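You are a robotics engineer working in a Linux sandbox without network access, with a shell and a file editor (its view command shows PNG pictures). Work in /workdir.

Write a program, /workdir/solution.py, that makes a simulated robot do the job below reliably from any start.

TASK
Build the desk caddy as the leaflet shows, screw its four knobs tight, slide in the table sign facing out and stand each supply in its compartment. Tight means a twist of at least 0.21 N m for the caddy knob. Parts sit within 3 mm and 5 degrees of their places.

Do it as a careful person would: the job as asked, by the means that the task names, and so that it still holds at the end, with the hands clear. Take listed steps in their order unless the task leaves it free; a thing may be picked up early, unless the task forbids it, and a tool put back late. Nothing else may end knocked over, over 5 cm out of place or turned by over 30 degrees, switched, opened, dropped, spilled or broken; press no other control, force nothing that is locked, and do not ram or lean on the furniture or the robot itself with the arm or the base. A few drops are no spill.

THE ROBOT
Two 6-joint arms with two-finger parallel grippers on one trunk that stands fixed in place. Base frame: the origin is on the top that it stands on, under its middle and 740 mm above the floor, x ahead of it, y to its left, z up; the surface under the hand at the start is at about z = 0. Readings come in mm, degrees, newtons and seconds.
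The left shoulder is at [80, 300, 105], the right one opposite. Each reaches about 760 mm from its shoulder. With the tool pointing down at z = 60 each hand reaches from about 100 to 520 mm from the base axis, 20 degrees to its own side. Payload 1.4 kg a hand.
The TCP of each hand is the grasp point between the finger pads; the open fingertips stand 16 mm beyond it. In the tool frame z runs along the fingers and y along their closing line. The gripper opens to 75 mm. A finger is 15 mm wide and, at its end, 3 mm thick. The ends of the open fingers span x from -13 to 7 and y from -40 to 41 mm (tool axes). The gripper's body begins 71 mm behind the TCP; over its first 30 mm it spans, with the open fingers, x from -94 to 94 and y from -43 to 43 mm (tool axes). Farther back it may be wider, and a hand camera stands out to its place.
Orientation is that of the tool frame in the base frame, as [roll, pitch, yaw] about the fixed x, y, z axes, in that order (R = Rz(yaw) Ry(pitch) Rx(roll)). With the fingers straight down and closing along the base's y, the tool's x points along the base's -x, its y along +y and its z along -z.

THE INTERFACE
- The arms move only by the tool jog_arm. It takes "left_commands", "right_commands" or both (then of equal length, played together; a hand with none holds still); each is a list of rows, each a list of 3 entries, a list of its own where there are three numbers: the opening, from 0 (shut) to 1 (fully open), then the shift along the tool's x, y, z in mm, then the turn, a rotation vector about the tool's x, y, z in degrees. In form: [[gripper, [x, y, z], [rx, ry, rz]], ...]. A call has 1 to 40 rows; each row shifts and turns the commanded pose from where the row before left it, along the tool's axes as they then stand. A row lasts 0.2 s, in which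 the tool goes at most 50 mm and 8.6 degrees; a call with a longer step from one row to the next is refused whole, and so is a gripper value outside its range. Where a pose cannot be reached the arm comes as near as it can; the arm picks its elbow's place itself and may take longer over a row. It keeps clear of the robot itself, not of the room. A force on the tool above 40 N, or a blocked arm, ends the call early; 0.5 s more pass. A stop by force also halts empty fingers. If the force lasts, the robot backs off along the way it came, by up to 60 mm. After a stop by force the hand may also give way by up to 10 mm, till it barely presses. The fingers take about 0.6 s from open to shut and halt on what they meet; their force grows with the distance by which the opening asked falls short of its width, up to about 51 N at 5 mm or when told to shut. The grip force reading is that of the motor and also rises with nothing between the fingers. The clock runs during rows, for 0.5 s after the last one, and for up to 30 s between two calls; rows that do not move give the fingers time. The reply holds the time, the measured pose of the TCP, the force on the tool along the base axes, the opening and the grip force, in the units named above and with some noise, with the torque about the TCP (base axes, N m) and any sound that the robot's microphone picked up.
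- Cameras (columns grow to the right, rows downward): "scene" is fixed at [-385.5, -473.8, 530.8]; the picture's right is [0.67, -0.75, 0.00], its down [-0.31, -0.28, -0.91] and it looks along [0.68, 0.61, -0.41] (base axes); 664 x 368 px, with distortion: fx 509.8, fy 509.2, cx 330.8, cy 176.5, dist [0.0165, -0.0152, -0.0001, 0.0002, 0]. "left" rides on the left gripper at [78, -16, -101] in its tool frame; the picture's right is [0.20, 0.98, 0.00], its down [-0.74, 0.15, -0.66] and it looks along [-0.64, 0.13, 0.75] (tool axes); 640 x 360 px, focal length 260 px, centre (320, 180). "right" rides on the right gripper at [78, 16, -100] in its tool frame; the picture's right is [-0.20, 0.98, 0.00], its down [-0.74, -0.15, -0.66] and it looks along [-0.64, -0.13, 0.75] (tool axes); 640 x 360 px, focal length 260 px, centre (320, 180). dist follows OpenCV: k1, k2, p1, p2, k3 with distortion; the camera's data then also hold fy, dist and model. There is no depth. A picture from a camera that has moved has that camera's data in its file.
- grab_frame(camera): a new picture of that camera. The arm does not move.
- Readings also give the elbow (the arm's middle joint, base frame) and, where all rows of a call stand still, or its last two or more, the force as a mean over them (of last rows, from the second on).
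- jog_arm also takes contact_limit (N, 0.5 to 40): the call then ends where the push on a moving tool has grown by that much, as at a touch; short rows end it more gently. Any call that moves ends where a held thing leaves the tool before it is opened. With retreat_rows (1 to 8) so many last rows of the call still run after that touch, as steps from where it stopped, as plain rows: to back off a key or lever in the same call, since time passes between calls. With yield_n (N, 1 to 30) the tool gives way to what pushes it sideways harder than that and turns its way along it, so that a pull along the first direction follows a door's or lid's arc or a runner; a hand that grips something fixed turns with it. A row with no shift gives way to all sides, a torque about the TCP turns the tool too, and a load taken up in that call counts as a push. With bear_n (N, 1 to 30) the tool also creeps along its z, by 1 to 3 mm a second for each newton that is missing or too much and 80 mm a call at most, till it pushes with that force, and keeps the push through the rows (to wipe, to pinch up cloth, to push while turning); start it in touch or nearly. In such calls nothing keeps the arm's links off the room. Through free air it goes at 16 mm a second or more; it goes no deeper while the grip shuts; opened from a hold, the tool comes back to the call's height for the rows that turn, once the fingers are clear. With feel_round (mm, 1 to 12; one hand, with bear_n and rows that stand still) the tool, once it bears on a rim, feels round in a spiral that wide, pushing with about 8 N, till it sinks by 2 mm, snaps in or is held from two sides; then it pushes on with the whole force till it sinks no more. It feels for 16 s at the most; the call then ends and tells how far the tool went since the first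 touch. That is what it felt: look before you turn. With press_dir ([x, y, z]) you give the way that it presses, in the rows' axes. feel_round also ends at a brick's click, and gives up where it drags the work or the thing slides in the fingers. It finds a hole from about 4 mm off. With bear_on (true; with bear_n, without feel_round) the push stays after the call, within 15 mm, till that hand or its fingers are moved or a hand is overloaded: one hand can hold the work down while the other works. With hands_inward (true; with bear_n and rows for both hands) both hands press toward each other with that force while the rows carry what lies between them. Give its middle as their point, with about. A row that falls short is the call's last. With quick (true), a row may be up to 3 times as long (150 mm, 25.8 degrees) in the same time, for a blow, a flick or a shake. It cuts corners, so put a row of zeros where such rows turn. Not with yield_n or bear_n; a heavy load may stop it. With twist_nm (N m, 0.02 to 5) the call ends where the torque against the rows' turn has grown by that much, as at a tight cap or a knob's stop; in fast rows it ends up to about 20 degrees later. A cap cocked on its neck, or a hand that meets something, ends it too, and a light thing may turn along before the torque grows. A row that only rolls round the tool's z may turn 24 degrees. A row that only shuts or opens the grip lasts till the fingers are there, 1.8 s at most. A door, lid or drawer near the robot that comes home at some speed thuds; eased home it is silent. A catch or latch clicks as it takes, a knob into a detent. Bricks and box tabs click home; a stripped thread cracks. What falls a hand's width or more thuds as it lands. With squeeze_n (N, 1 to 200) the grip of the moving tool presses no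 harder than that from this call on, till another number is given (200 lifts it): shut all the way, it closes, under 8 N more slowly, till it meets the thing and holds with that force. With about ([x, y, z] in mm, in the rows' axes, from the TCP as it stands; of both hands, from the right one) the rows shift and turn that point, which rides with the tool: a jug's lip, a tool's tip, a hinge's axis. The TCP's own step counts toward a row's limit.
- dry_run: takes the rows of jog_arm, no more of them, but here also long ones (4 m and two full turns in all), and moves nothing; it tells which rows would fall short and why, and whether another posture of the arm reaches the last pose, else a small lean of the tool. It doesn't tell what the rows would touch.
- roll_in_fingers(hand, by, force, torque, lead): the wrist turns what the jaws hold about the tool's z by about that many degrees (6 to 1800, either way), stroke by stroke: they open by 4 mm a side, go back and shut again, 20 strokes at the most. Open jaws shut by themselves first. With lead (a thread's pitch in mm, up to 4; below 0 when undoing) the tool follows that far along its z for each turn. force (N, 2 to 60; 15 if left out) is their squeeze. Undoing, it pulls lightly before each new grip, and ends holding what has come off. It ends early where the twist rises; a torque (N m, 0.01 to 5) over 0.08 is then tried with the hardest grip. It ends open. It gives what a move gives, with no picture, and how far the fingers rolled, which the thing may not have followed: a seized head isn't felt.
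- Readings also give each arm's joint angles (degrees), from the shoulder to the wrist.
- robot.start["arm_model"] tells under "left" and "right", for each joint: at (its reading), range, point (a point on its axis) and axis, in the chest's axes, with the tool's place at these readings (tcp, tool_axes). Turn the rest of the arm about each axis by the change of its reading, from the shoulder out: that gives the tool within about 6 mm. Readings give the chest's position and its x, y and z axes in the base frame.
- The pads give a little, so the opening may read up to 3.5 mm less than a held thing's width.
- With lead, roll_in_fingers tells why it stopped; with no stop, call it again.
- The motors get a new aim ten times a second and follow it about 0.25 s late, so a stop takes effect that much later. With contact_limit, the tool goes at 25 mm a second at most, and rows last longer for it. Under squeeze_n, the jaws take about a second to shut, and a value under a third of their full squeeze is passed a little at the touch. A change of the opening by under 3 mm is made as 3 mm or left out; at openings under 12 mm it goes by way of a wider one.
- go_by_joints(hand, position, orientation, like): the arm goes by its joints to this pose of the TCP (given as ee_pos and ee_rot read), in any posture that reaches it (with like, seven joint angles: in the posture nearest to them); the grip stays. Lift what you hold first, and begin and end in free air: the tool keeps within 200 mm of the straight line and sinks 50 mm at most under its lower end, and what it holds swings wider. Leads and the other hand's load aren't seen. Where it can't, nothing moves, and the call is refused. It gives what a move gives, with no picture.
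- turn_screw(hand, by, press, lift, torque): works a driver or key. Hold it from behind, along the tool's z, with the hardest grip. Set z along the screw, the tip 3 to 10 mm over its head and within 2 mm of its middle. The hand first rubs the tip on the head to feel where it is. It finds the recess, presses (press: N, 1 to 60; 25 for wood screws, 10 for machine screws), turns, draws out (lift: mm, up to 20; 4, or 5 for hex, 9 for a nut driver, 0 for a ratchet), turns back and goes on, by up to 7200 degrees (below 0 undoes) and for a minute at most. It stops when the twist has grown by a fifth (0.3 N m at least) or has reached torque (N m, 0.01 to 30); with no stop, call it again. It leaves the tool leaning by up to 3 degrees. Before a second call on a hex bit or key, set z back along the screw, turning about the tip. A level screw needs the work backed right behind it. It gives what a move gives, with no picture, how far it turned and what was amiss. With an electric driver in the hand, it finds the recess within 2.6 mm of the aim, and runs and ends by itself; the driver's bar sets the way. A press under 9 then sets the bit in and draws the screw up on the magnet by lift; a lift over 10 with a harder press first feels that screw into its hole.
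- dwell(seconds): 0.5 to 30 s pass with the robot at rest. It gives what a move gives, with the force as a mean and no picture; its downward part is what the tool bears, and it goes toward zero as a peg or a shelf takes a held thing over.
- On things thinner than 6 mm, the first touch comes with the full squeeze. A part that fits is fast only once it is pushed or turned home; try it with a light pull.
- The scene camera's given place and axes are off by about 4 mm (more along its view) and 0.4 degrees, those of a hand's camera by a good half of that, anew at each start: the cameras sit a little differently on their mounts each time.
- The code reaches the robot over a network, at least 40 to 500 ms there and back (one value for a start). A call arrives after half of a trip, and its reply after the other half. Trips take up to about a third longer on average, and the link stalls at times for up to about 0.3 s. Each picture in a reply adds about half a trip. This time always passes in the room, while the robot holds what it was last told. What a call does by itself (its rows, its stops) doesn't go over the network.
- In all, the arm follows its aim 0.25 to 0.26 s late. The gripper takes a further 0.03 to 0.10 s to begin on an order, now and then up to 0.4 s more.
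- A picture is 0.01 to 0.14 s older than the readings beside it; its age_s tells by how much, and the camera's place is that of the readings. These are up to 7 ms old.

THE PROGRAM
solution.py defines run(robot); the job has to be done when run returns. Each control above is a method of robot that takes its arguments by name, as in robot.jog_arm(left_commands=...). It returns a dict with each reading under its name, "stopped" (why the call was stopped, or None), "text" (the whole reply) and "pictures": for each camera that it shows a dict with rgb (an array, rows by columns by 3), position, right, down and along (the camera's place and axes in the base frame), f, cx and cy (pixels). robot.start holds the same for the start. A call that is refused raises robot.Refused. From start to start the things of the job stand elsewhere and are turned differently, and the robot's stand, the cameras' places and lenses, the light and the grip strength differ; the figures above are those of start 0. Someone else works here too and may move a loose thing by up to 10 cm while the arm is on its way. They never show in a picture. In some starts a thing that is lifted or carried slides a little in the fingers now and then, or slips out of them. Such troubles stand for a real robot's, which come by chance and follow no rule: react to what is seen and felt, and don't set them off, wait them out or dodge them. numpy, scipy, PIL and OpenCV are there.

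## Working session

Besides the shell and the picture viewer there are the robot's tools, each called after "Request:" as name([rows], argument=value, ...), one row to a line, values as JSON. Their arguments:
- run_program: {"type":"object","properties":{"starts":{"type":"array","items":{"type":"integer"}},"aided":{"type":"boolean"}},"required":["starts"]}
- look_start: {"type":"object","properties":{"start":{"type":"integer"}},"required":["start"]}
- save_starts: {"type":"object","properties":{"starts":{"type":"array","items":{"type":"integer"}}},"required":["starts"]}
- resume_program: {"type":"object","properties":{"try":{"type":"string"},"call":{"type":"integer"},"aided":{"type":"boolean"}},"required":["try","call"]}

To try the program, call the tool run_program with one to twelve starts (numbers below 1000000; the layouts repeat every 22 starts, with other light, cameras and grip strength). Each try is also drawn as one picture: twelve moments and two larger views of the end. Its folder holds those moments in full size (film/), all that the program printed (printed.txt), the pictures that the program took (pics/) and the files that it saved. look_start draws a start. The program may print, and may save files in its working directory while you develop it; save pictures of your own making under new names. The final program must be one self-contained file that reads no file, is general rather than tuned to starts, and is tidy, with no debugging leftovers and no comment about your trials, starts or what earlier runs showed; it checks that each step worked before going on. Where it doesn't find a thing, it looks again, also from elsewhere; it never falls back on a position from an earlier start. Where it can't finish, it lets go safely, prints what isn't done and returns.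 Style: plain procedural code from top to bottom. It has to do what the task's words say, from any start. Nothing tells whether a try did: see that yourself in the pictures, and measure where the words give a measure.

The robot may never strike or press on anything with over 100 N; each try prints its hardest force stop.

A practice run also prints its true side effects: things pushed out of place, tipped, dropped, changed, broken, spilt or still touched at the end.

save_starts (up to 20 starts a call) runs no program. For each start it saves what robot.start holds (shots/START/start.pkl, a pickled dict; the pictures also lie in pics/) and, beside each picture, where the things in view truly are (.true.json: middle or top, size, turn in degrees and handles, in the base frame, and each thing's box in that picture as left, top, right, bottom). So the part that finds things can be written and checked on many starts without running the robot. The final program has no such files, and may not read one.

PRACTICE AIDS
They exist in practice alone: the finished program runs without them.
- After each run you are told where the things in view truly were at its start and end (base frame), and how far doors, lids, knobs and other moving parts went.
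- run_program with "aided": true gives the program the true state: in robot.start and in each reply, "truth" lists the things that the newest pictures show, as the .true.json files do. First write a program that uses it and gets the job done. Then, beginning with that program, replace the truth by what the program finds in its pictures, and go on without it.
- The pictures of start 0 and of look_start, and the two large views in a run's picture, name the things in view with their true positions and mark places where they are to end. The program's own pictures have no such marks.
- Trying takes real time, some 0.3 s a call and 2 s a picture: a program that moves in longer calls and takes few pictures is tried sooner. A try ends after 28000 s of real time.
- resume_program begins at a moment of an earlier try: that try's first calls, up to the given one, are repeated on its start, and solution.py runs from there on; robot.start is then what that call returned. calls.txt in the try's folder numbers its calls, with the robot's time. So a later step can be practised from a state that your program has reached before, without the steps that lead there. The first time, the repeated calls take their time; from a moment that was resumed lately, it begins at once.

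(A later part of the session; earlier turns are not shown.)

```bash
cd /workdir && ls && wc -l src/* && cat src/d_motion.py
```

```text
dev
pics
runs
shots
solution.py
src
src_037
src_039
src_044
src_045
src_049
src_050
src_bak1
src_bak_032
start0
tools
v
   150 src/a_geometry.py
   104 src/b_models.py
   118 src/bb_kinds.py
   231 src/c_vision.py
   380 src/d_motion.py
   334 src/e_looking.py
    77 src/f_survey.py
   192 src/g_finding.py
   304 src/h_planning.py
   395 src/i_skills.py
   102 src/z_main.py
  2387 total
# ---------------------------------------------------------------- where the hands really are

def read_pose(reading, hand):
    return pose(reading[hand + "_ee_pos"], Rotation.from_euler("xyz", reading[hand + "_ee_rot"], degrees=True).as_matrix())


def motor_joints(job, hand):
    return joints_for(hand, read_pose(job["reading"], hand))


def arm_error(x):
    """How a real arm differs from its readings: the pose of its stand, its joints' offsets and a bend at its hand."""
    return pose(x[6:9], spin(X, x[11]) @ spin(Y, x[12])), x[:6], pose(R=spin(X, x[9]) @ spin(Y, x[10]))


def true_pose(job, hand, q=None):
    """The fingers' real pose at these motor readings, or at the present ones."""
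    stand, offsets, bend = job["error"][hand]
    return stand @ tool_at(hand, (motor_joints(job, hand) if q is None else q) + offsets) @ bend


def joints_to_reach(job, hand, T):
    """The motor readings at which the fingers really have the pose T."""
    stand, offsets, bend = job["error"][hand]
    return joints_for(hand, inv(stand) @ T @ inv(bend)) - offsets


def held_up(job, hand):
    """How far the hand is above its aim."""
    return (true_pose(job, hand) - true_pose(job, hand, job["aim"][hand]))[Z, 3]


def other(hand):
    return "left" if hand == "right" else "right"


# ---------------------------------------------------------------- keeping clear

FINGER_BALLS = np.array([(3, 1.5, 13, 3), (-5, 1.5, 7, 3), (4, 2.5, 2, 4), (-15, 2, 0, 4), (2, 3, -12, 6), (-12, 3, -12, 6),
                         (-24, 2, -12, 6), (0, 6, -28, 9), (-18, 5, -28, 9), (-37, 4, -28, 8), (0, 10, -47, 13),
                         (-26, 8, -47, 12), (-52, 6, -50, 12), (2, 13, -60, 14), (-34, 11, -62, 14),
                         (-68, 8, -62, 13), (-85, 8, -67, 12)])
BODY_BALLS = np.array([(x, y, -90, 24) for x in (-70, -38, -4) for y in (-20, 20)] + [(-44, 0, -125, 45), (40, 0, -112, 16)])
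LINK_RADII = np.array([20, 34, 40] + [44] * 9)
MAST_BALLS = np.array([(0, 0, 5, 52), (0, 0, 55, 38)] + [(-0.34 * (z - 60), 0, z, 28) for z in range(90, 620, 30)])
COLUMN_BALLS = np.array([(60, y, z, 38) for y in (-300, 300) for z in (15, 45, 75, 105)])
FINGER_ZONES = np.array([(-3, 0, 9, 8), (-10, -8, -20, 24)])
HAND_ZONES = np.array([(-48, 0, -92, 65), (-46, 0, -150, 48), (80, -19, -109, 18)])
FIXED_ZONES = np.array([(66, y, 36, 37) for y in (-375, -225, 225, 375)] + [(59, y, 72, 45) for y in (-300, 300)]
                       + [(-2, 0, 29, 53), (-7, 0, 50, 47)] + [(-0.34 * (z - 55), 0, z, 32) for z in range(90, 400, 35)])
SHOULDER_ZONES = np.array([(-13, 0, -12, 57)])
UPPER_ARM_ZONES = np.array([(9, 0, 35, 40), (0, 0, 89, 38), (-19, 0, 159, 52), (0, 0, 230, 36)])
PARKED = np.array([-15, -30, 85, 75, 90, 0.0])
LEAFLET_SLOPE, LEAFLET_HEIGHT, WRIST_OFF_AXIS = 0.4, 290, 65
NEAREST_LEAFLET, NEAREST_WALL = 400, 570
OVER_EVERYTHING, OVER_CLUTTER, BLOCKED = 145, 65, 100


def on_both_fingers(balls, width):
    return np.vstack([balls * [1, side, 1, 1] + [0, side * width / 2, 0, 0] for side in (1, -1)])


def arm_balls(job, hand, q, width):
    """Centres and radii of balls that cover the hand, and of balls that cover the arm's links."""
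    joints = arm_chain(hand, q)[0]
    local = np.vstack([on_both_fingers(FINGER_BALLS, width), BODY_BALLS, [*apply(job["mount"][hand], np.array([0, 0, -10])), 28]])
    links = joints[:1] + [a + (b - a) * k / count for a, b, count in zip(joints, joints[1:], (5, 5, 1)) for k in range(1, count + 1)]
    return (apply(true_pose(job, hand, q), local[:, :3]), local[:, 3]), (np.stack(links, -2), LINK_RADII)


def gap_to_thing(thing, centres, radii):
    """For each row of balls, the least gap to the thing."""
    model, local = thing["model"], apply(inv(thing["pose"]), centres.reshape(-1, 3)).T[:, None].copy()
    x, y, radius, bottom, top, _ = model["cylinders"].T[..., None]
    beyond_boxes = np.maximum(model["low"].T[..., None] - local, local - model["high"].T[..., None])
    beyond_cylinders = np.stack([np.hypot(local[X] - x, local[Y] - y) - radius, np.maximum(bottom - local[Z], local[Z] - top)])
    gaps = [np.sqrt(np.square(np.maximum(d, 0)).sum(0)) + np.minimum(d.max(0), 0) for d in (beyond_boxes, beyond_cylinders)]
    return (np.vstack(gaps).min(0).reshape(centres.shape[:-1]) - radii).min(-1)


def gap_to_balls(centres, radii, other_centres, other_radii):
    distance = np.sqrt(sum(np.square(centres[..., None, :, k] - other_centres[..., :, None, k]) for k in (X, Y, Z)))
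    return ((distance - np.reshape(other_radii, (-1, 1))).min(-2) - radii).min(-1)


def gap_to_zones(hand, q, width):
    """The gap by the robot's own rule, which keeps wide zones round its hand clear of those round its other parts."""
    own = np.vstack([on_both_fingers(FINGER_ZONES, width), HAND_ZONES * [1, SIDE[hand], 1, 1]])
    centres = apply(tool_at(hand, q), own[:, :3])
    elbow_room = 150.5 + 0.23 * q[..., 1] - q[..., 2]
    gaps = [3 * elbow_room, gap_to_balls(centres, own[:, 3], FIXED_ZONES[:, :3], FIXED_ZONES[:, 3])]
    for arm, angles in ((hand, q), (other(hand), PARKED)):
        shoulder = pose(arm_root(arm), spin(Z, -SIDE[arm] * angles[..., 0])) @ pose([SHOULDER_OUT, 0, 0])
        for frame, zones in ((shoulder, SHOULDER_ZONES), (shoulder @ pose(R=spin(Y, angles[..., 1])), UPPER_ARM_ZONES)):
            gaps.append(gap_to_balls(centres, own[:, 3], apply(frame, zones[:, :3]), zones[:, 3]))
    return np.min(gaps, 0)


def gap_to_room(job, centres, radii):
    """Clearance from the leaflets that lean at the far side of the table and from the walls."""
    x, y, z = np.moveaxis(centres, -1, 0)
    front, (right, left) = np.interp(y, *job["far edge"]), job["side edges"]
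    leaflet = np.maximum((front + LEAFLET_SLOPE * z - x) / np.hypot(1, LEAFLET_SLOPE), z - LEAFLET_HEIGHT)
    return (np.minimum.reduce([leaflet, job["back wall"] - x, left - y, y - right]) - radii).min(-1)


def gap_to_fixtures(job, centres, radii):
    """Clearance from the room and from the camera's mast."""
    return np.minimum(gap_to_room(job, centres, radii), gap_to_balls(centres, radii, MAST_BALLS[:, :3], MAST_BALLS[:, 3]))


def gap_to_things(job, centres, radii, ignore=None):
    """For each row of balls, the least gap to what stands on the table."""
    gap = np.full(len(centres), 999.0)
    for thing in standing_things(job) + job["racks"]:
        near = np.linalg.norm(centres - thing["pose"][:3, 3], axis=-1) - radii < 190
        rows, columns = near.any(1), near.any(0)
        if rows.any() and thing is not ignore:
            gap[rows] = np.minimum(gap[rows], gap_to_thing(thing, centres[rows][:, columns], radii[columns] + thing["margin"]))
    return gap


def clearance(job, hand, q, width, load=None, ignore=None):
    """For each row of q, the least gap from the arm and its load to anything else, and their least height."""
    (centres, radii), (links, link_radii) = arm_balls(job, hand, q, width)
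    if load:
        carried = apply(true_pose(job, hand, q) @ load["grip"], load["model"]["points"][::3])
        centres, radii = np.concatenate([centres, carried], -2), np.r_[radii, np.zeros(carried.shape[-2])]
    lowest = (centres[..., Z] - radii).min(-1)
    gaps = [gap_to_balls(centres, radii, COLUMN_BALLS[:, :3], COLUMN_BALLS[:, 3]),
            gap_to_balls(centres, radii, links[..., :5, :], 22), gap_to_zones(hand, q, width) + min(2 * job["troubles"] - 2, 6),
            ((links[..., -1, :] - arm_root(hand)) * spin(Z, -SIDE[hand] * q[..., 0])[..., X]).sum(-1) - WRIST_OFF_AXIS]
    centres, radii = np.concatenate([centres, links], -2), np.r_[radii, link_radii]
    gaps += [gap_to_fixtures(job, centres, radii), gap_to_things(job, centres, radii, ignore)]
    for their_centres, their_radii in arm_balls(job, other(hand), PARKED, 75):
        gaps.append(gap_to_balls(centres, radii, their_centres[::2], their_radii[::2] + 20 * (their_centres[::2, Z] > 200)))
    return np.nan_to_num([np.min(gaps, 0), lowest], nan=-999)


def standing_things(job):
    """What stands on the table by itself; parts that are built in belong to the caddy's shape."""
    return [t for t in job["things"] if t["state"] == "loose"]


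# ---------------------------------------------------------------- moving

FRICTION = np.array([0.2, 0.42, 0.47, 0.38, 0.35, 0.3])
DEGREES_PER_NM = np.array([0.72, 0.72, 0.72, 5.7, 5.7, 5.7])


def friction_at(q):
    """By how many degrees each joint trails its motor; at the shoulder that grows with the reach."""
    return FRICTION + [0, max(0.55 * np.sin(np.radians(q[1])), -0.25), 0, 0, 0, 0]


def pressing(job, hand, tools, force):
    """The aims with which the hand, held by a knob in these poses, presses down on the caddy with this force.

    It leans toward the caddy's middle, since the caddy turns easily while the load is on one corner.
    """
    q, point = joints_to_reach(job, hand, tools), 0.4 * tools[:, None] + 0.6 * job["caddy"]["pose"]
    point[..., Z, 3] = tools[:, None, Z, 3]
    nudged = true_pose(job, hand, q[:, None] + np.degrees(0.001) * np.eye(6)) @ inv(tools[:, None]) @ point
    return q + force * (point - nudged)[..., Z, 3] * DEGREES_PER_NM


def rows_through(job, hand, postures):
    poses, opening = tool_at(hand, postures), float(np.clip(job["opening"][hand] / 75, 0, 1))
    return [[opening, step[:3].tolist(), step[3:].tolist()] for step in map(offset, poses[:-1], poses[1:])]


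def motor_path(job, hand, path, haste=1):
    """What the motors are told so that the joints follow this path: each is kept ahead by its friction."""
    aim, lead = job["aim"][hand], job["lead"][hand]
    sent = [aim + lead]
    for q in path:
        aim, lead = q, np.clip(lead + 10 * (q - aim), -friction_at(q), friction_at(q))
        sent.extend(joint_path(hand, sent[-1], aim + lead, 49 * haste, 8.4 * haste))
    return sent, aim, lead


def drive(job, hand, path, rest=1, **options):
    """Leads the arm through these joint angles and lets it come to rest.

    Returns whether a twist that was asked for ended the move; any other stop is a mishap.
    """
    sent, aim, lead = motor_path(job, hand, path, 3 if "quick" in options else 1)
    rows = rows_through(job, hand, sent + sent[-1:] * rest)
    for first in range(0, len(rows), 40):
        job["reading"] = job["robot"].jog_arm(**{hand + "_commands": rows[first:first + 40]}, **options)
        stop = job["reading"]["stopped"] or "out of reach" in job["reading"]["text"] and "a pose is out of reach"
        if stop:
            job["aim"][hand], job["lead"][hand], job["aim known"][hand] = motor_joints(job, hand), np.zeros(6), False
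            if "twist_nm" in options and ("twist" in stop or "torque" in stop):
                return True
            raise RuntimeError(stop.split(";")[0])
    job["aim"][hand], job["lead"][hand] = aim, lead
    return False


def renew_aim(job, hand):
    """Tells the motors outright where to be: at the start and after a stop their aim is known only roughly."""
    q = np.clip(job["aim"][hand], LOWEST, HIGHEST)
    T = tool_at(hand, q)
    job["reading"] = job["robot"].go_by_joints(hand=hand, position=T[:3, 3].tolist(), like=np.insert(q, 2, 0).tolist(),
                                               orientation=Rotation.from_matrix(T[:3, :3]).as_euler("xyz", degrees=True).tolist())
    job["aim"][hand], job["lead"][hand], job["aim known"][hand] = q, np.zeros(6), True


def would_follow(job, hand, path):
    """Asks the robot whether the arm would follow this path, without meeting the robot itself."""
    sent = np.array(motor_path(job, hand, path)[0])
    postures = sent[np.linspace(0, len(sent) - 1, min(len(sent), 41)).round().astype(int)]
    return "fall short" not in job["robot"].dry_run(**{hand + "_commands": rows_through(job, hand, postures)})["text"]


def joint_path(hand, start, end, mm=42, degrees=7.5):
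    """Joint angles from start to end, in even steps no longer than given."""
    fine = tool_at(hand, np.linspace(start, end, 13))
    steps = offset(fine[:-1], fine[1:]) * 12
    count = max(np.linalg.norm(steps[:, :3], axis=1).max() / mm, np.linalg.norm(steps[:, 3:], axis=1).max() / degrees)
    return np.linspace(start, end, int(count) + 2)[1:]


def straight_path(job, hand, start, end, mm=30, degrees=6):
    """Motor angles that lead the fingers straight from one real pose to another."""
    step = offset(start, end)
    count = int(max(np.linalg.norm(step[:3]) / mm, np.linalg.norm(step[3:]) / degrees)) + 1
    return joints_to_reach(job, hand, between(start, end, count))


def move_straight(job, hand, goal, mm=30, degrees=6, **options):
    path = straight_path(job, hand, true_pose(job, hand, job["aim"][hand]), goal, mm, degrees)
    if joint_room(path).min() < -7:
        raise RuntimeError("a pose is out of reach")
    drive(job, hand, np.clip(path, LOWEST + 0.5, HIGHEST - 0.5), **options)


def lifted(hand, q, height, inward):
    """A posture with the wrist higher and nearer to the arm's root; the hand tilts outward as far as it has to."""
    T = tool_at(hand, q)
    wrist = apply(T, WRIST_IN_TOOL)
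    out = (wrist - arm_root(hand)) * [1, 1, 0]
    reach = np.linalg.norm(out)
    goal = wrist + [0, 0, height] - out / reach * min(inward, reach - 170)
    for tilt in range(0, 70, 5):
        R = Rotation.from_rotvec(np.cross(out / reach, [0, 0, 1]) * tilt, degrees=True).as_matrix() @ T[:3, :3]
        higher = joints_for(hand, pose(goal - R @ WRIST_IN_TOOL, R))
        if joint_room(higher) > min(3.0, joint_room(q)):
            return higher
    return q


def path_through(hand, stops, *steps):
    return np.vstack([joint_path(hand, a, b, *steps) for a, b in zip(stops, stops[1:])])


def risk_of(job, hand, stops):
    """How much room the way through these postures lacks: 0 if it is wide and high, under 1 if it is wide.

    From BLOCKED on it may not be taken. Near its ends no more room is asked for than the ends have.
    """
    fine = np.vstack([stops[0], path_through(hand, stops, 15, 5)])
    places, width = tool_at(hand, fine)[:, :3, 3], max(job["opening"][hand], job["reading"][hand + "_gripper_width"])
    from_ends = np.linalg.norm(places[:, None] - places[[0, -1]], axis=2)
    gaps, heights = clearance(job, hand, fine, width, job["held"][hand])

    def lack(room, wanted, less, growth):
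        return np.maximum(np.minimum(wanted, (room[[0, -1]] - less + growth * from_ends).min(1)) - room, 0)

    missing, narrow = lack(gaps, 6, 2, 0.1) + lack(heights, job["floor"], 4, 0.4), lack(gaps, 22, 2, 0.1)
    return (missing.any() * BLOCKED + 4 * (missing.max() + missing.mean()) + narrow.any() + narrow.max() + narrow.mean()
            + lack(heights, OVER_EVERYTHING, 4, 0.4).any() / 2)


def eased_way(job, hand, stops):
    """The risk and the stops of a way with more room, found by shifting those between its ends by chance."""
    stops = np.array([stops[0]] + [(a * (2 - k) + b * k) / 2 for a, b in zip(stops, stops[1:]) for k in (1, 2)])
    risk = risk_of(job, hand, stops)
    for spread in [4, 9, 20] * 45:
        first, last = np.sort(job["random"].integers(1, len(stops) - 1, 2))
        other_stops, shift = stops.copy(), job["random"].normal(0, spread, 6) * (job["random"].random(6) < 0.5)
        other_stops[first:last + 1] = np.clip(stops[first:last + 1] + shift, LOWEST + 3, HIGHEST - 3)
        other_risk = risk_of(job, hand, other_stops)
        if other_risk < risk:
            risk, stops = other_risk, other_stops
        if risk < 1:
            break
    return risk, stops


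def free_ways(job, hand, start, end):
    """Stops for ways between two postures that keep clear of everything, those with the most room first."""
    ways = []
    for height, inward in ((0, 0), (40, 0), (80, 0), (130, 0), (80, 100), (180, 60), (130, 200), (40, -70), (130, -70), (220, 300)):
        stops = [start, lifted(hand, start, height, inward), lifted(hand, end, height, inward), end] if height else [start, end]
        ways.append((risk_of(job, hand, stops), stops))
        if ways[-1][0] == 0:
            yield stops
    ways.sort(key=lambda way: way[0])
    yield from [stops for risk, stops in ways if 0 < risk < 1]
    for risk, stops in (eased_way(job, hand, stops) for risk, stops in [way for way in ways if way[0] >= 1][:3]):
        note("eased way", risk)
        if risk < BLOCKED:
            yield stops


def travel_if_free(job, hand, q):
    """Takes the arm through free air to this posture, with the other one parked; tells whether there was a way."""
    if not job["aim known"][hand]:
        renew_aim(job, hand)
    for stops in free_ways(job, hand, job["aim"][hand], q):
        path = path_through(hand, stops)
        if job["at work"] == other(hand):
            park(job, other(hand))
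        if would_follow(job, hand, path):
            job["at work"] = hand
            drive(job, hand, path)
            return True
    return False


def travel(job, hand, q):
    if not travel_if_free(job, hand, q):
        job["failed at"][hand].append(q)
        raise RuntimeError("there is no free way")


def set_opening(job, hand, width, **options):
    job["opening"][hand] = width
    drive(job, hand, [], **options)


def park(job, hand):
    travel(job, hand, PARKED)
    job["at work"] = None


def usual_lag(lags):
    return np.mean([lag for lag, _ in lags[-4:]], 0)


def approach(job, hand, goal, lags, back):
    """Backs off and comes to the goal with every joint under way in the direction that it will keep.

    The joints then end with much the same lag behind the aim each time; lags collects it.
    """
    q = joints_to_reach(job, hand, goal)
    run_up = joints_to_reach(job, hand, pose(back) @ goal) - q
    sense = lags[0][1] if lags else np.where(run_up < 0, -1, 1)
    q = q + (usual_lag(lags) if lags else 0)
    aways = q + sense * np.maximum(np.outer([1, 0.6, 0.3], np.abs(run_up)), 0.7)
    away = aways[np.minimum(joint_room(aways), 0).argmax()]
    if not min(joint_room(q), joint_room(away)) > -1:
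        raise RuntimeError("a pose is out of reach")
    drive(job, hand, np.vstack([joint_path(hand, job["aim"][hand], away, 25, 5), [away], joint_path(hand, away, q, 3, 0.8)]))
    lags.append((job["aim"][hand] - motor_joints(job, hand), sense))
    note("lag", lags[-1][0] * -sense, (true_pose(job, hand, q) - true_pose(job, hand))[:3, 3])
    if np.linalg.norm((true_pose(job, hand, q) - true_pose(job, hand))[:3, 3]) > 14:
        raise RuntimeError("something is in the hand's way")


def settle(job, hand, goal, allowed):
    """Corrects the aim a little till the fingers are this near to the goal; tells whether they came near."""
    for _ in range(5):
        miss = np.abs(offset(goal, true_pose(job, hand)))
        note("settle", offset(goal, true_pose(job, hand)))
        if (miss < allowed).all() or held_up(job, hand) > 7 or not is_near(goal, true_pose(job, hand, job["aim"][hand]), 14):
            break
        move = joints_to_reach(job, hand, goal) - motor_joints(job, hand)
        drive(job, hand, joint_path(hand, job["aim"][hand], job["aim"][hand] + move * (np.abs(move) > 0.08), 4, 3))
    return (np.abs(offset(goal, true_pose(job, hand))) < 2 * np.array(allowed)).all()


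def carry_on(job, hand, shift, mm=8, **options):
    """Moves the aim straight on by this shift in the room's axes."""
    start = true_pose(job, hand, job["aim"][hand])
    move_straight(job, hand, pose(shift) @ start, mm, **options)
```

```bash
cd /workdir && cat src/h_planning.py
```

```text
# ---------------------------------------------------------------- choosing hand, grasp and seat

EASY, HARDEST = 2.7, 14
WAY_IN, WAY_OUT, SHORT, LIFT, STROKE_STEP, PRESS = 20, 12, 22, 15, 7.0, 17
CADDY_OUTLINE = np.array([(x, y, 8) for x in range(-70, 71, 20) for y in range(-70, 71, 20) if 70 in (abs(x), abs(y))], float)


def supposing(job, thing, **changes):
    """The job as it would be with the thing changed so, and that thing."""
    moved = dict(thing, **changes)
    things = [moved if t is thing else t for t in job["things"]]
    return dict(job, things=things, caddy=things[0]), moved


def tilt_of(tools):
    return np.degrees(np.arccos(np.clip(-tools[..., Z, Z], -1, 1)))


def strain(job, hand, tools, width, ignore=None):
    """For each row of tool poses, how near it comes to the joints' limits, to things and to earlier mishaps; infinite if too near."""
    q = joints_to_reach(job, hand, tools)
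    room, gap = joint_room(q).min(1), np.zeros(len(q))
    within = room > 1
    failures = sum(np.abs(q - failed).max(2).min(1) < 7 for failed in job["failed at"][hand])
    if within.any():
        gaps, heights = clearance(job, hand, q[within].reshape(-1, 6), width, ignore=ignore)
        gap[within] = np.minimum(gaps, 4 * heights).reshape(within.sum(), -1).min(1)
    chance = job["random"].uniform(0, min(job["troubles"], 4) / 2, len(q))
    near_limits = 1.5 * ramp(room, 16, 3) + 2 * ramp(room, 4, 1)
    return np.where(gap > 0, near_limits + (1 + job["troubles"]) * ramp(gap, 7, 0) + tilt_of(tools[:, 0]) / 50 + 2 * failures + chance, np.inf)


def eased(job, hand, tools, drop=0, room=6):
    """These tool poses, pitched about a point this far under the fingers where a joint would have less than this room."""
    pivot = -(np.expand_dims(drop, -1) * tools[..., Z, :3])[..., None, :]
    options = tools[..., None, :, :] @ pose(pivot, spin(Y, np.array([0, 4, -4, 8, -8, 12, -12, 16, -16, 21, -21.0]))) @ pose(-pivot)
    best = np.minimum(joint_room(joints_to_reach(job, hand, options)), room).argmax(-1)
    return np.take_along_axis(options, best[..., None, None, None], -3)[..., 0, :, :]


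def backed_off(job, hand, at, distance, drop=0):
    """Tool poses back from these along the fingers, and more upward where the camera hangs low under the hand."""
    upward = ramp(-at[..., Z, X], 0.55, 0.95)
    return eased(job, hand, at @ pose(-distance * np.stack([upward, 0 * upward, 1 - upward / 2], -1)), drop)


def drawn_up(job, hand, at, thing):
    """Tool poses after a thing is lifted off its place and drawn back; one from a rack is only pitched about its foot."""
    return backed_off(job, hand, raised(at, LIFT), LIFT, at[..., Z, 3] * thing["rack"])


def strain_to_take(job, hand, thing, grasps):
    at = thing["pose"] @ grasps
    before = backed_off(job, hand, at, thing["standoff"])
    eyes = (before @ job["mount"][hand])[:, None, :3, 3]
    sight_lines = eyes + np.linspace(0.3, 1, 20)[:, None] * (apply(thing["pose"], thing["marks"][0]) - eyes)
    hidden = ramp(gap_to_things(dict(job, racks=[]), sight_lines, np.zeros(20), thing), 12, 0)
    tools = np.stack([at, before, backed_off(job, hand, at, SHORT + 5), drawn_up(job, hand, at, thing)], 1)
    lever = np.abs(grasps[:, Z, 3] - thing["marks"][0, Z]) * np.hypot(*thing["pose"][:2, Z])
    cost = strain(supposing(job, thing, margin=-3)[0], hand, tools, thing["thickness"] + WAY_IN)
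    return cost + hidden + askew(thing, grasps) / 10 + lever / 15


def waiting_height(job, thing):
    """How high over its seat a thing is clear of all that is in the caddy."""
    return max(thing["entry"] + 20, job["caddy"]["model"]["bounds"][1][Z] + 10 - thing["seats"][0][Z, 3])


def strain_to_seat(job, hand, thing, seats, grasps):
    """The strain for each seat with each grasp; the camera should see much of the caddy from over the seat."""
    tools, which = np.unique((seats[:, None] @ flattened(thing, grasps)).reshape(-1, 4, 4).round(5), axis=0, return_inverse=True)
    at, caddy = job["caddy"]["pose"] @ raised(tools, thing["release"]), job["caddy"]["pose"]
    over = raised(at, waiting_height(job, thing) - thing["release"])
    swung = [turned(raised(at, 25 * (n % 2)), angle) for n, angle in enumerate(thing["swing"] + thing["swing"][-1:])]
    cost = strain(job, hand, np.stack([at, over] + swung, 1), thing["thickness"] + WAY_OUT)
    cost += ramp(np.linalg.norm(at[:, :2, 3] - arm_root(hand)[:2], axis=1), 380, 560)
    seen = sight_of(over @ job["mount"][hand], open_view(job, hand, thing["thickness"]), apply(caddy, CADDY_OUTLINE)) > 0
    cost += 2 * ramp(seen.mean(1), 0.5, 0.15) + np.where((tilt_of(at) > thing["steepest"]) | (seen.mean(1) < 0.15), np.inf, 0)
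    return cost[which].reshape(len(seats), -1)


def is_in(thing):
    return thing["state"] in ("started", "built")


def free_seats(job, thing):
    taken = [t["seat"][:3, 3] for t in job["things"] if is_in(t) and t["name"] == thing["name"]]
    return np.array([s for s in thing["seats"] if all(np.linalg.norm(s[:3, 3] - place) > 20 for place in taken)])


def way_to_take(job, hand, thing, grasps):
    """The hand, the thing, those of the grasps by which it can take the thing, and their strain.

    The grasp in which a thing is held counts as the harder the more often it has failed.
    """
    if job["held"][hand]:
        return hand, thing, inv(thing["grip"])[None], np.full(1, 2.0 * thing["tries"])
    cost = strain_to_take(job, hand, thing, grasps)
    return hand, thing, grasps[np.isfinite(cost)], cost[np.isfinite(cost)]


def ways_to_take(job, things, grasps="grasps"):
    """The ways in which the hands can take one of the things, the easiest first; a thing that is held goes before all."""
    pairs = [(hand, held) for hand, held in job["held"].items() if held] or [(hand, t) for hand in job["hands"] for t in things]
    ways = [way_to_take(job, hand, thing, thing[grasps]) for hand, thing in pairs]
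    return sorted([way for way in ways if len(way[3])], key=lambda way: way[3].min())


def best_way(job, ways):
    """The least strain with which a thing can be built in, and the hand, thing, grasp and seat for it."""
    best = (np.inf,)
    for hand, thing, grasps, taking in ways:
        if taking.min(initial=np.inf) < best[0]:
            seats = free_seats(job, thing)
            cost = taking + strain_to_seat(job, hand, thing, seats, grasps)
            seat, grasp = np.unravel_index(cost.argmin(), cost.shape)
            if cost.min() < best[0]:
                best = (cost.min(), hand, thing, grasps[grasp], seats[seat])
    return best


def gap_on_table(job, points, ignore):
    """For each row of points near the table, the least gap to things, fixtures and whatever else lies about."""
    radii = np.zeros(points.shape[1])
    clutter = job["clutter"].query(points[..., :2])[0].min(1)
    return np.minimum.reduce([gap_to_things(job, points, radii, ignore), gap_to_fixtures(job, points, radii), clutter,
                              gap_to_balls(points, radii, COLUMN_BALLS[:, :3], COLUMN_BALLS[:, 3] + 25)])


def slide_path(start, goal):
    """Poses by which the caddy slides and turns from start to goal, both included."""
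    shift, turn = (goal - start)[:3, 3], wrap(yaw_of(goal) - yaw_of(start))
    shares = np.linspace(0, 1, int(max(np.linalg.norm(shift) / 8, abs(turn) / 4)) + 2)
    return pose(shares[:, None] * shift) @ turned(start, shares * turn)


def best_handle(job, goal):
    """The least strain with which the caddy can be slid to the goal, and the hand, part and grasp for it."""
    caddy, best = job["caddy"], (np.inf,)
    path = slide_path(caddy["pose"], goal)
    gaps = gap_on_table(job, apply(path, CADDY_OUTLINE), caddy)
    if gaps.min() < min(10, gaps[0] - 1):
        return best
    for hand in [hand for hand in job["hands"] if not job["held"][hand]]:
        for part in [t for t in job["things"] if t["state"] == "built" and len(t["handles"])]:
            grasps = part["seat"] @ part["handles"]
            along = path[::3] @ grasps[:, None]
            along = np.concatenate([along, (goal @ grasps)[:, None], raised(goal @ grasps, 50)[:, None]], 1)
            at = caddy["pose"] @ grasps
            cost = strain(job, hand, np.stack([at, backed_off(job, hand, at, part["standoff"])], 1), part["thickness"] + WAY_IN)
            cost += strain(job, hand, along, part["thickness"] + WAY_IN, caddy)
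            if cost.min() < best[0]:
                best = (cost.min(), hand, part, grasps[cost.argmin()])
    return best


def best_slide(job, strain_there, limit, least=0.0):
    """The best new pose for the caddy if, with the trouble of getting there, it makes a strain less than the limit."""
    caddy, best = job["caddy"], None
    goals = shifted(caddy["pose"], 70, 35, range(-150, 151, 30 if limit < HARDEST / 2 else 15))
    steps = offset(caddy["pose"], goals)
    trouble = 1 + np.linalg.norm(steps[:, :2], axis=1) / 50 + np.abs(steps[:, 5]) / 120
    for n in np.argsort(trouble)[1:]:
        if trouble[n] + least > limit:
            break
        handle = best_handle(job, goals[n])
        if np.isfinite(handle[0]):
            cost = trouble[n] + handle[0] / 3 + strain_there(supposing(job, caddy, pose=goals[n])[0])
            if cost < limit:
                limit, best = cost - 0.3, handle[1:] + (goals[n],)
    return limit, best


def strain_with_relay(job, things):
    """The least strain with which one of the things can be taken and, in another grasp if need be, built in."""
    for _, thing, _, taking in ways_to_take(job, things)[:1]:
        grasps = thing["grasps"]
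        return taking.min() + best_way(job, [(hand, thing, grasps, np.zeros(len(grasps))) for hand in job["hands"]])[0]
    return np.inf


def free_spots(job, thing, count, lying=False):
    """Poses for the thing: in its rack, or on bare parts of the table, drawn by chance."""
    if thing["rack"]:
        return turned(levelled(thing["taken at"], thing["rest"]), [0, 180])
    places = job["random"].uniform([40, -750, 0], [400, 750, 0], (40 * count, 3))
    places = places[gap_on_table(job, places[:, None] + [0, 0, 15], thing) > 55 + 30 * lying][:count]
    return pose(places, spin(Z, job["random"].uniform(0, 360, len(places)))) @ centred(thing, thing["rests"][lying])


def best_relay(job, ways, strain_there, limit, lying=False):
    """The best spot to put a thing on if, with the trouble of getting it there, that makes a strain less than the limit."""
    best = None
    for hand, thing, grasps, taking in [way for way in ways if job["held"][way[0]] or not way[1]["rack"]][:2]:
        spots = free_spots(job, thing, 300, lying)
        for spot in spots[np.argsort(np.linalg.norm((spots - job["caddy"]["pose"])[:, :2, 3], axis=1))[:150]]:
            there, moved = supposing(dict(job, held=dict.fromkeys(SIDE)), thing, pose=spot)
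            bringing = 2 + taking * (not job["held"][hand]) + strain_to_take(there, hand, moved, flattened(thing, grasps))
            if bringing.min() + 0.5 < limit:
                cost = bringing.min() + strain_there(there, moved)
                if cost < limit:
                    limit, best = cost - 0.3, (hand, thing, grasps[bringing.argmin()], spot)
    return limit, best


def strain_to_go_on(job, thing):
    return strain_with_relay(job, [thing])


def may_take(hand, q, width, room):
    """Whether these postures keep this far from the joints' limits and from the robot's own zones."""
    return (joint_room(q) > room) & (gap_to_zones(hand, q, width) > room / 2)


def best_stroke(job, knob):
    """The strain of the longest clockwise stroke round a knob on its stud, and the hand, knob and grasps along it."""
    grasps, strokes = turned(raised(knob["seat"] @ knob["grasps"][0], 1), np.arange(360, -360, -STROKE_STEP)), []
    tools = job["caddy"]["pose"] @ grasps
    for hand in job["hands"]:
        free = np.isfinite(strain(job, hand, np.stack([tools, raised(tools, knob["standoff"])], 1), knob["thickness"] + WAY_IN))
        for force, room in ((0, 9), (PRESS, 4)):
            free &= may_take(hand, pressing(job, hand, tools, force), knob["thickness"], room)
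        strokes += [(50 / len(grasps[stretch]) + 0.4 * (hand != job["at work"]), hand, knob, grasps[stretch])
                    for stretch in ndimage.find_objects(ndimage.label(free)[0]) if len(grasps[stretch]) > 7]
    return min(strokes, key=lambda stroke: stroke[0], default=(np.inf,))


def tightening_plans(job, knobs):
    """Plans toward tightening the first of the knobs, the best last."""
    limit, *stroke = best_stroke(job, knobs[0])
    slide = best_slide(job, lambda there: best_stroke(there, knobs[0])[0], min(limit, HARDEST), 2)[1] if limit > 5 else None
    return [(tighten, stroke), (slide_caddy, slide)]


def easier_plans(job, ways, limit):
    """Plans to slide the caddy or to stand a thing elsewhere after which it is built in with less strain, the best last."""
    def after_slide(there):
        return best_way(there, [way_to_take(there, *way[:3]) for way in ways[:2]])[0]

    def after_relay(there, moved):
        return best_way(there, ways_to_take(there, [moved]))[0]

    limit, slide = best_slide(job, after_slide, limit, ways[0][3].min())
    return [(slide_caddy, slide), (relay, best_relay(job, ways, after_relay, limit)[1])]


def clearing_plans(job, things):
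    """Plans to get the caddy or a neighbour out of the way to one of the things, the best last."""
    def afterwards(there, *_):
        return strain_with_relay(there, things)

    neighbours = [t for t in standing_things(job)[1:] if t["name"] != things[0]["name"]
                  and np.linalg.norm((t["pose"] - things[0]["pose"])[:2, 3]) < 160]
    limit, slide = best_slide(job, afterwards, min(afterwards(job), HARDEST) + job["troubles"], 3)
    return [(slide_caddy, slide), (relay, best_relay(job, ways_to_take(job, neighbours), afterwards, limit)[1])]


def building_plans(job, things):
    """Plans toward building in one of the things, the best last."""
    ways = ways_to_take(job, things)
    limit, *way = best_way(job, ways)
    note("direct", things[0]["name"], limit)
    return [(build, way)] + (easier_plans(job, ways, min(limit, HARDEST)) if ways and limit > EASY else [])


def turning_plans(job, things):
    """A plan to lay one of the things that lies on its side where it can be stood up."""
    ways = [way for way in ways_to_take(job, things, "overhand") if is_lying(way[1])]
    return [(relay, best_relay(job, ways, strain_to_go_on, HARDEST + 6, lying=True)[1])]


def thinning_plans(job, things):
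    """A plan to stand what is nearest to the caddy or to the first of the things farther off."""
    def distance(thing):
        return min(np.linalg.norm(apply(t["pose"], middle)[:2] - thing["pose"][:2, 3]) - size
                   for t, middle, size in ((job["caddy"], np.zeros(3), 70), (things[0], things[0]["marks"][0], 0)))

    neighbours = [t for t in standing_things(job)[1:] if t is not things[0] and distance(t) < 130]
    ways = sorted(ways_to_take(job, neighbours), key=lambda way: distance(way[1]))
    return [(relay, best_relay(job, ways, lambda _, moved: 0 if distance(moved) > 130 else np.inf, HARDEST + 6)[1])]


def choose(job, things):
    """What to do next toward building in one of these things: a function and its arguments.

    Any other thing that a hand holds or that lies on the base is stood on the table first.
    Where there is no plan, the things are now and then looked for anew.
    """
    started = [t for t in things if t["state"] == "started"]
    on_base = [t for t in standing_things(job) if is_lying(t) and grounded(job, apply(t["pose"], t["marks"]))[:, Z].any()]
    strays = [way for way in ways_to_take(job, on_base) if all(way[1] is not t for t in things)]
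    if strays:
        planners = [lambda *_: [(relay, best_relay(job, strays, strain_to_go_on, HARDEST)[1])]]
    else:
        planners = [tightening_plans] if started else [building_plans, clearing_plans, turning_plans]
    for planner in planners + [thinning_plans] * (job["troubles"] > 2):
        for action, plan in reversed(planner(job, started or things)):
            if plan:
                note("choice", planner.__name__, action.__name__, plan[0], plan[1]["name"], *((tilt_of(plan[2]), plan[3][:3, 3], yaw_of(plan[3] @ inv(plan[1]["rest"]))) if len(plan) > 3 else [len(plan[2])]))
                return action, plan
    for thing in things:
        if thing["state"] == "loose" and job["troubles"] % 4 == 1:
            thing["state"] = "lost"
    raise RuntimeError(f"no hand can get on with the {things[0]['name']}")
```

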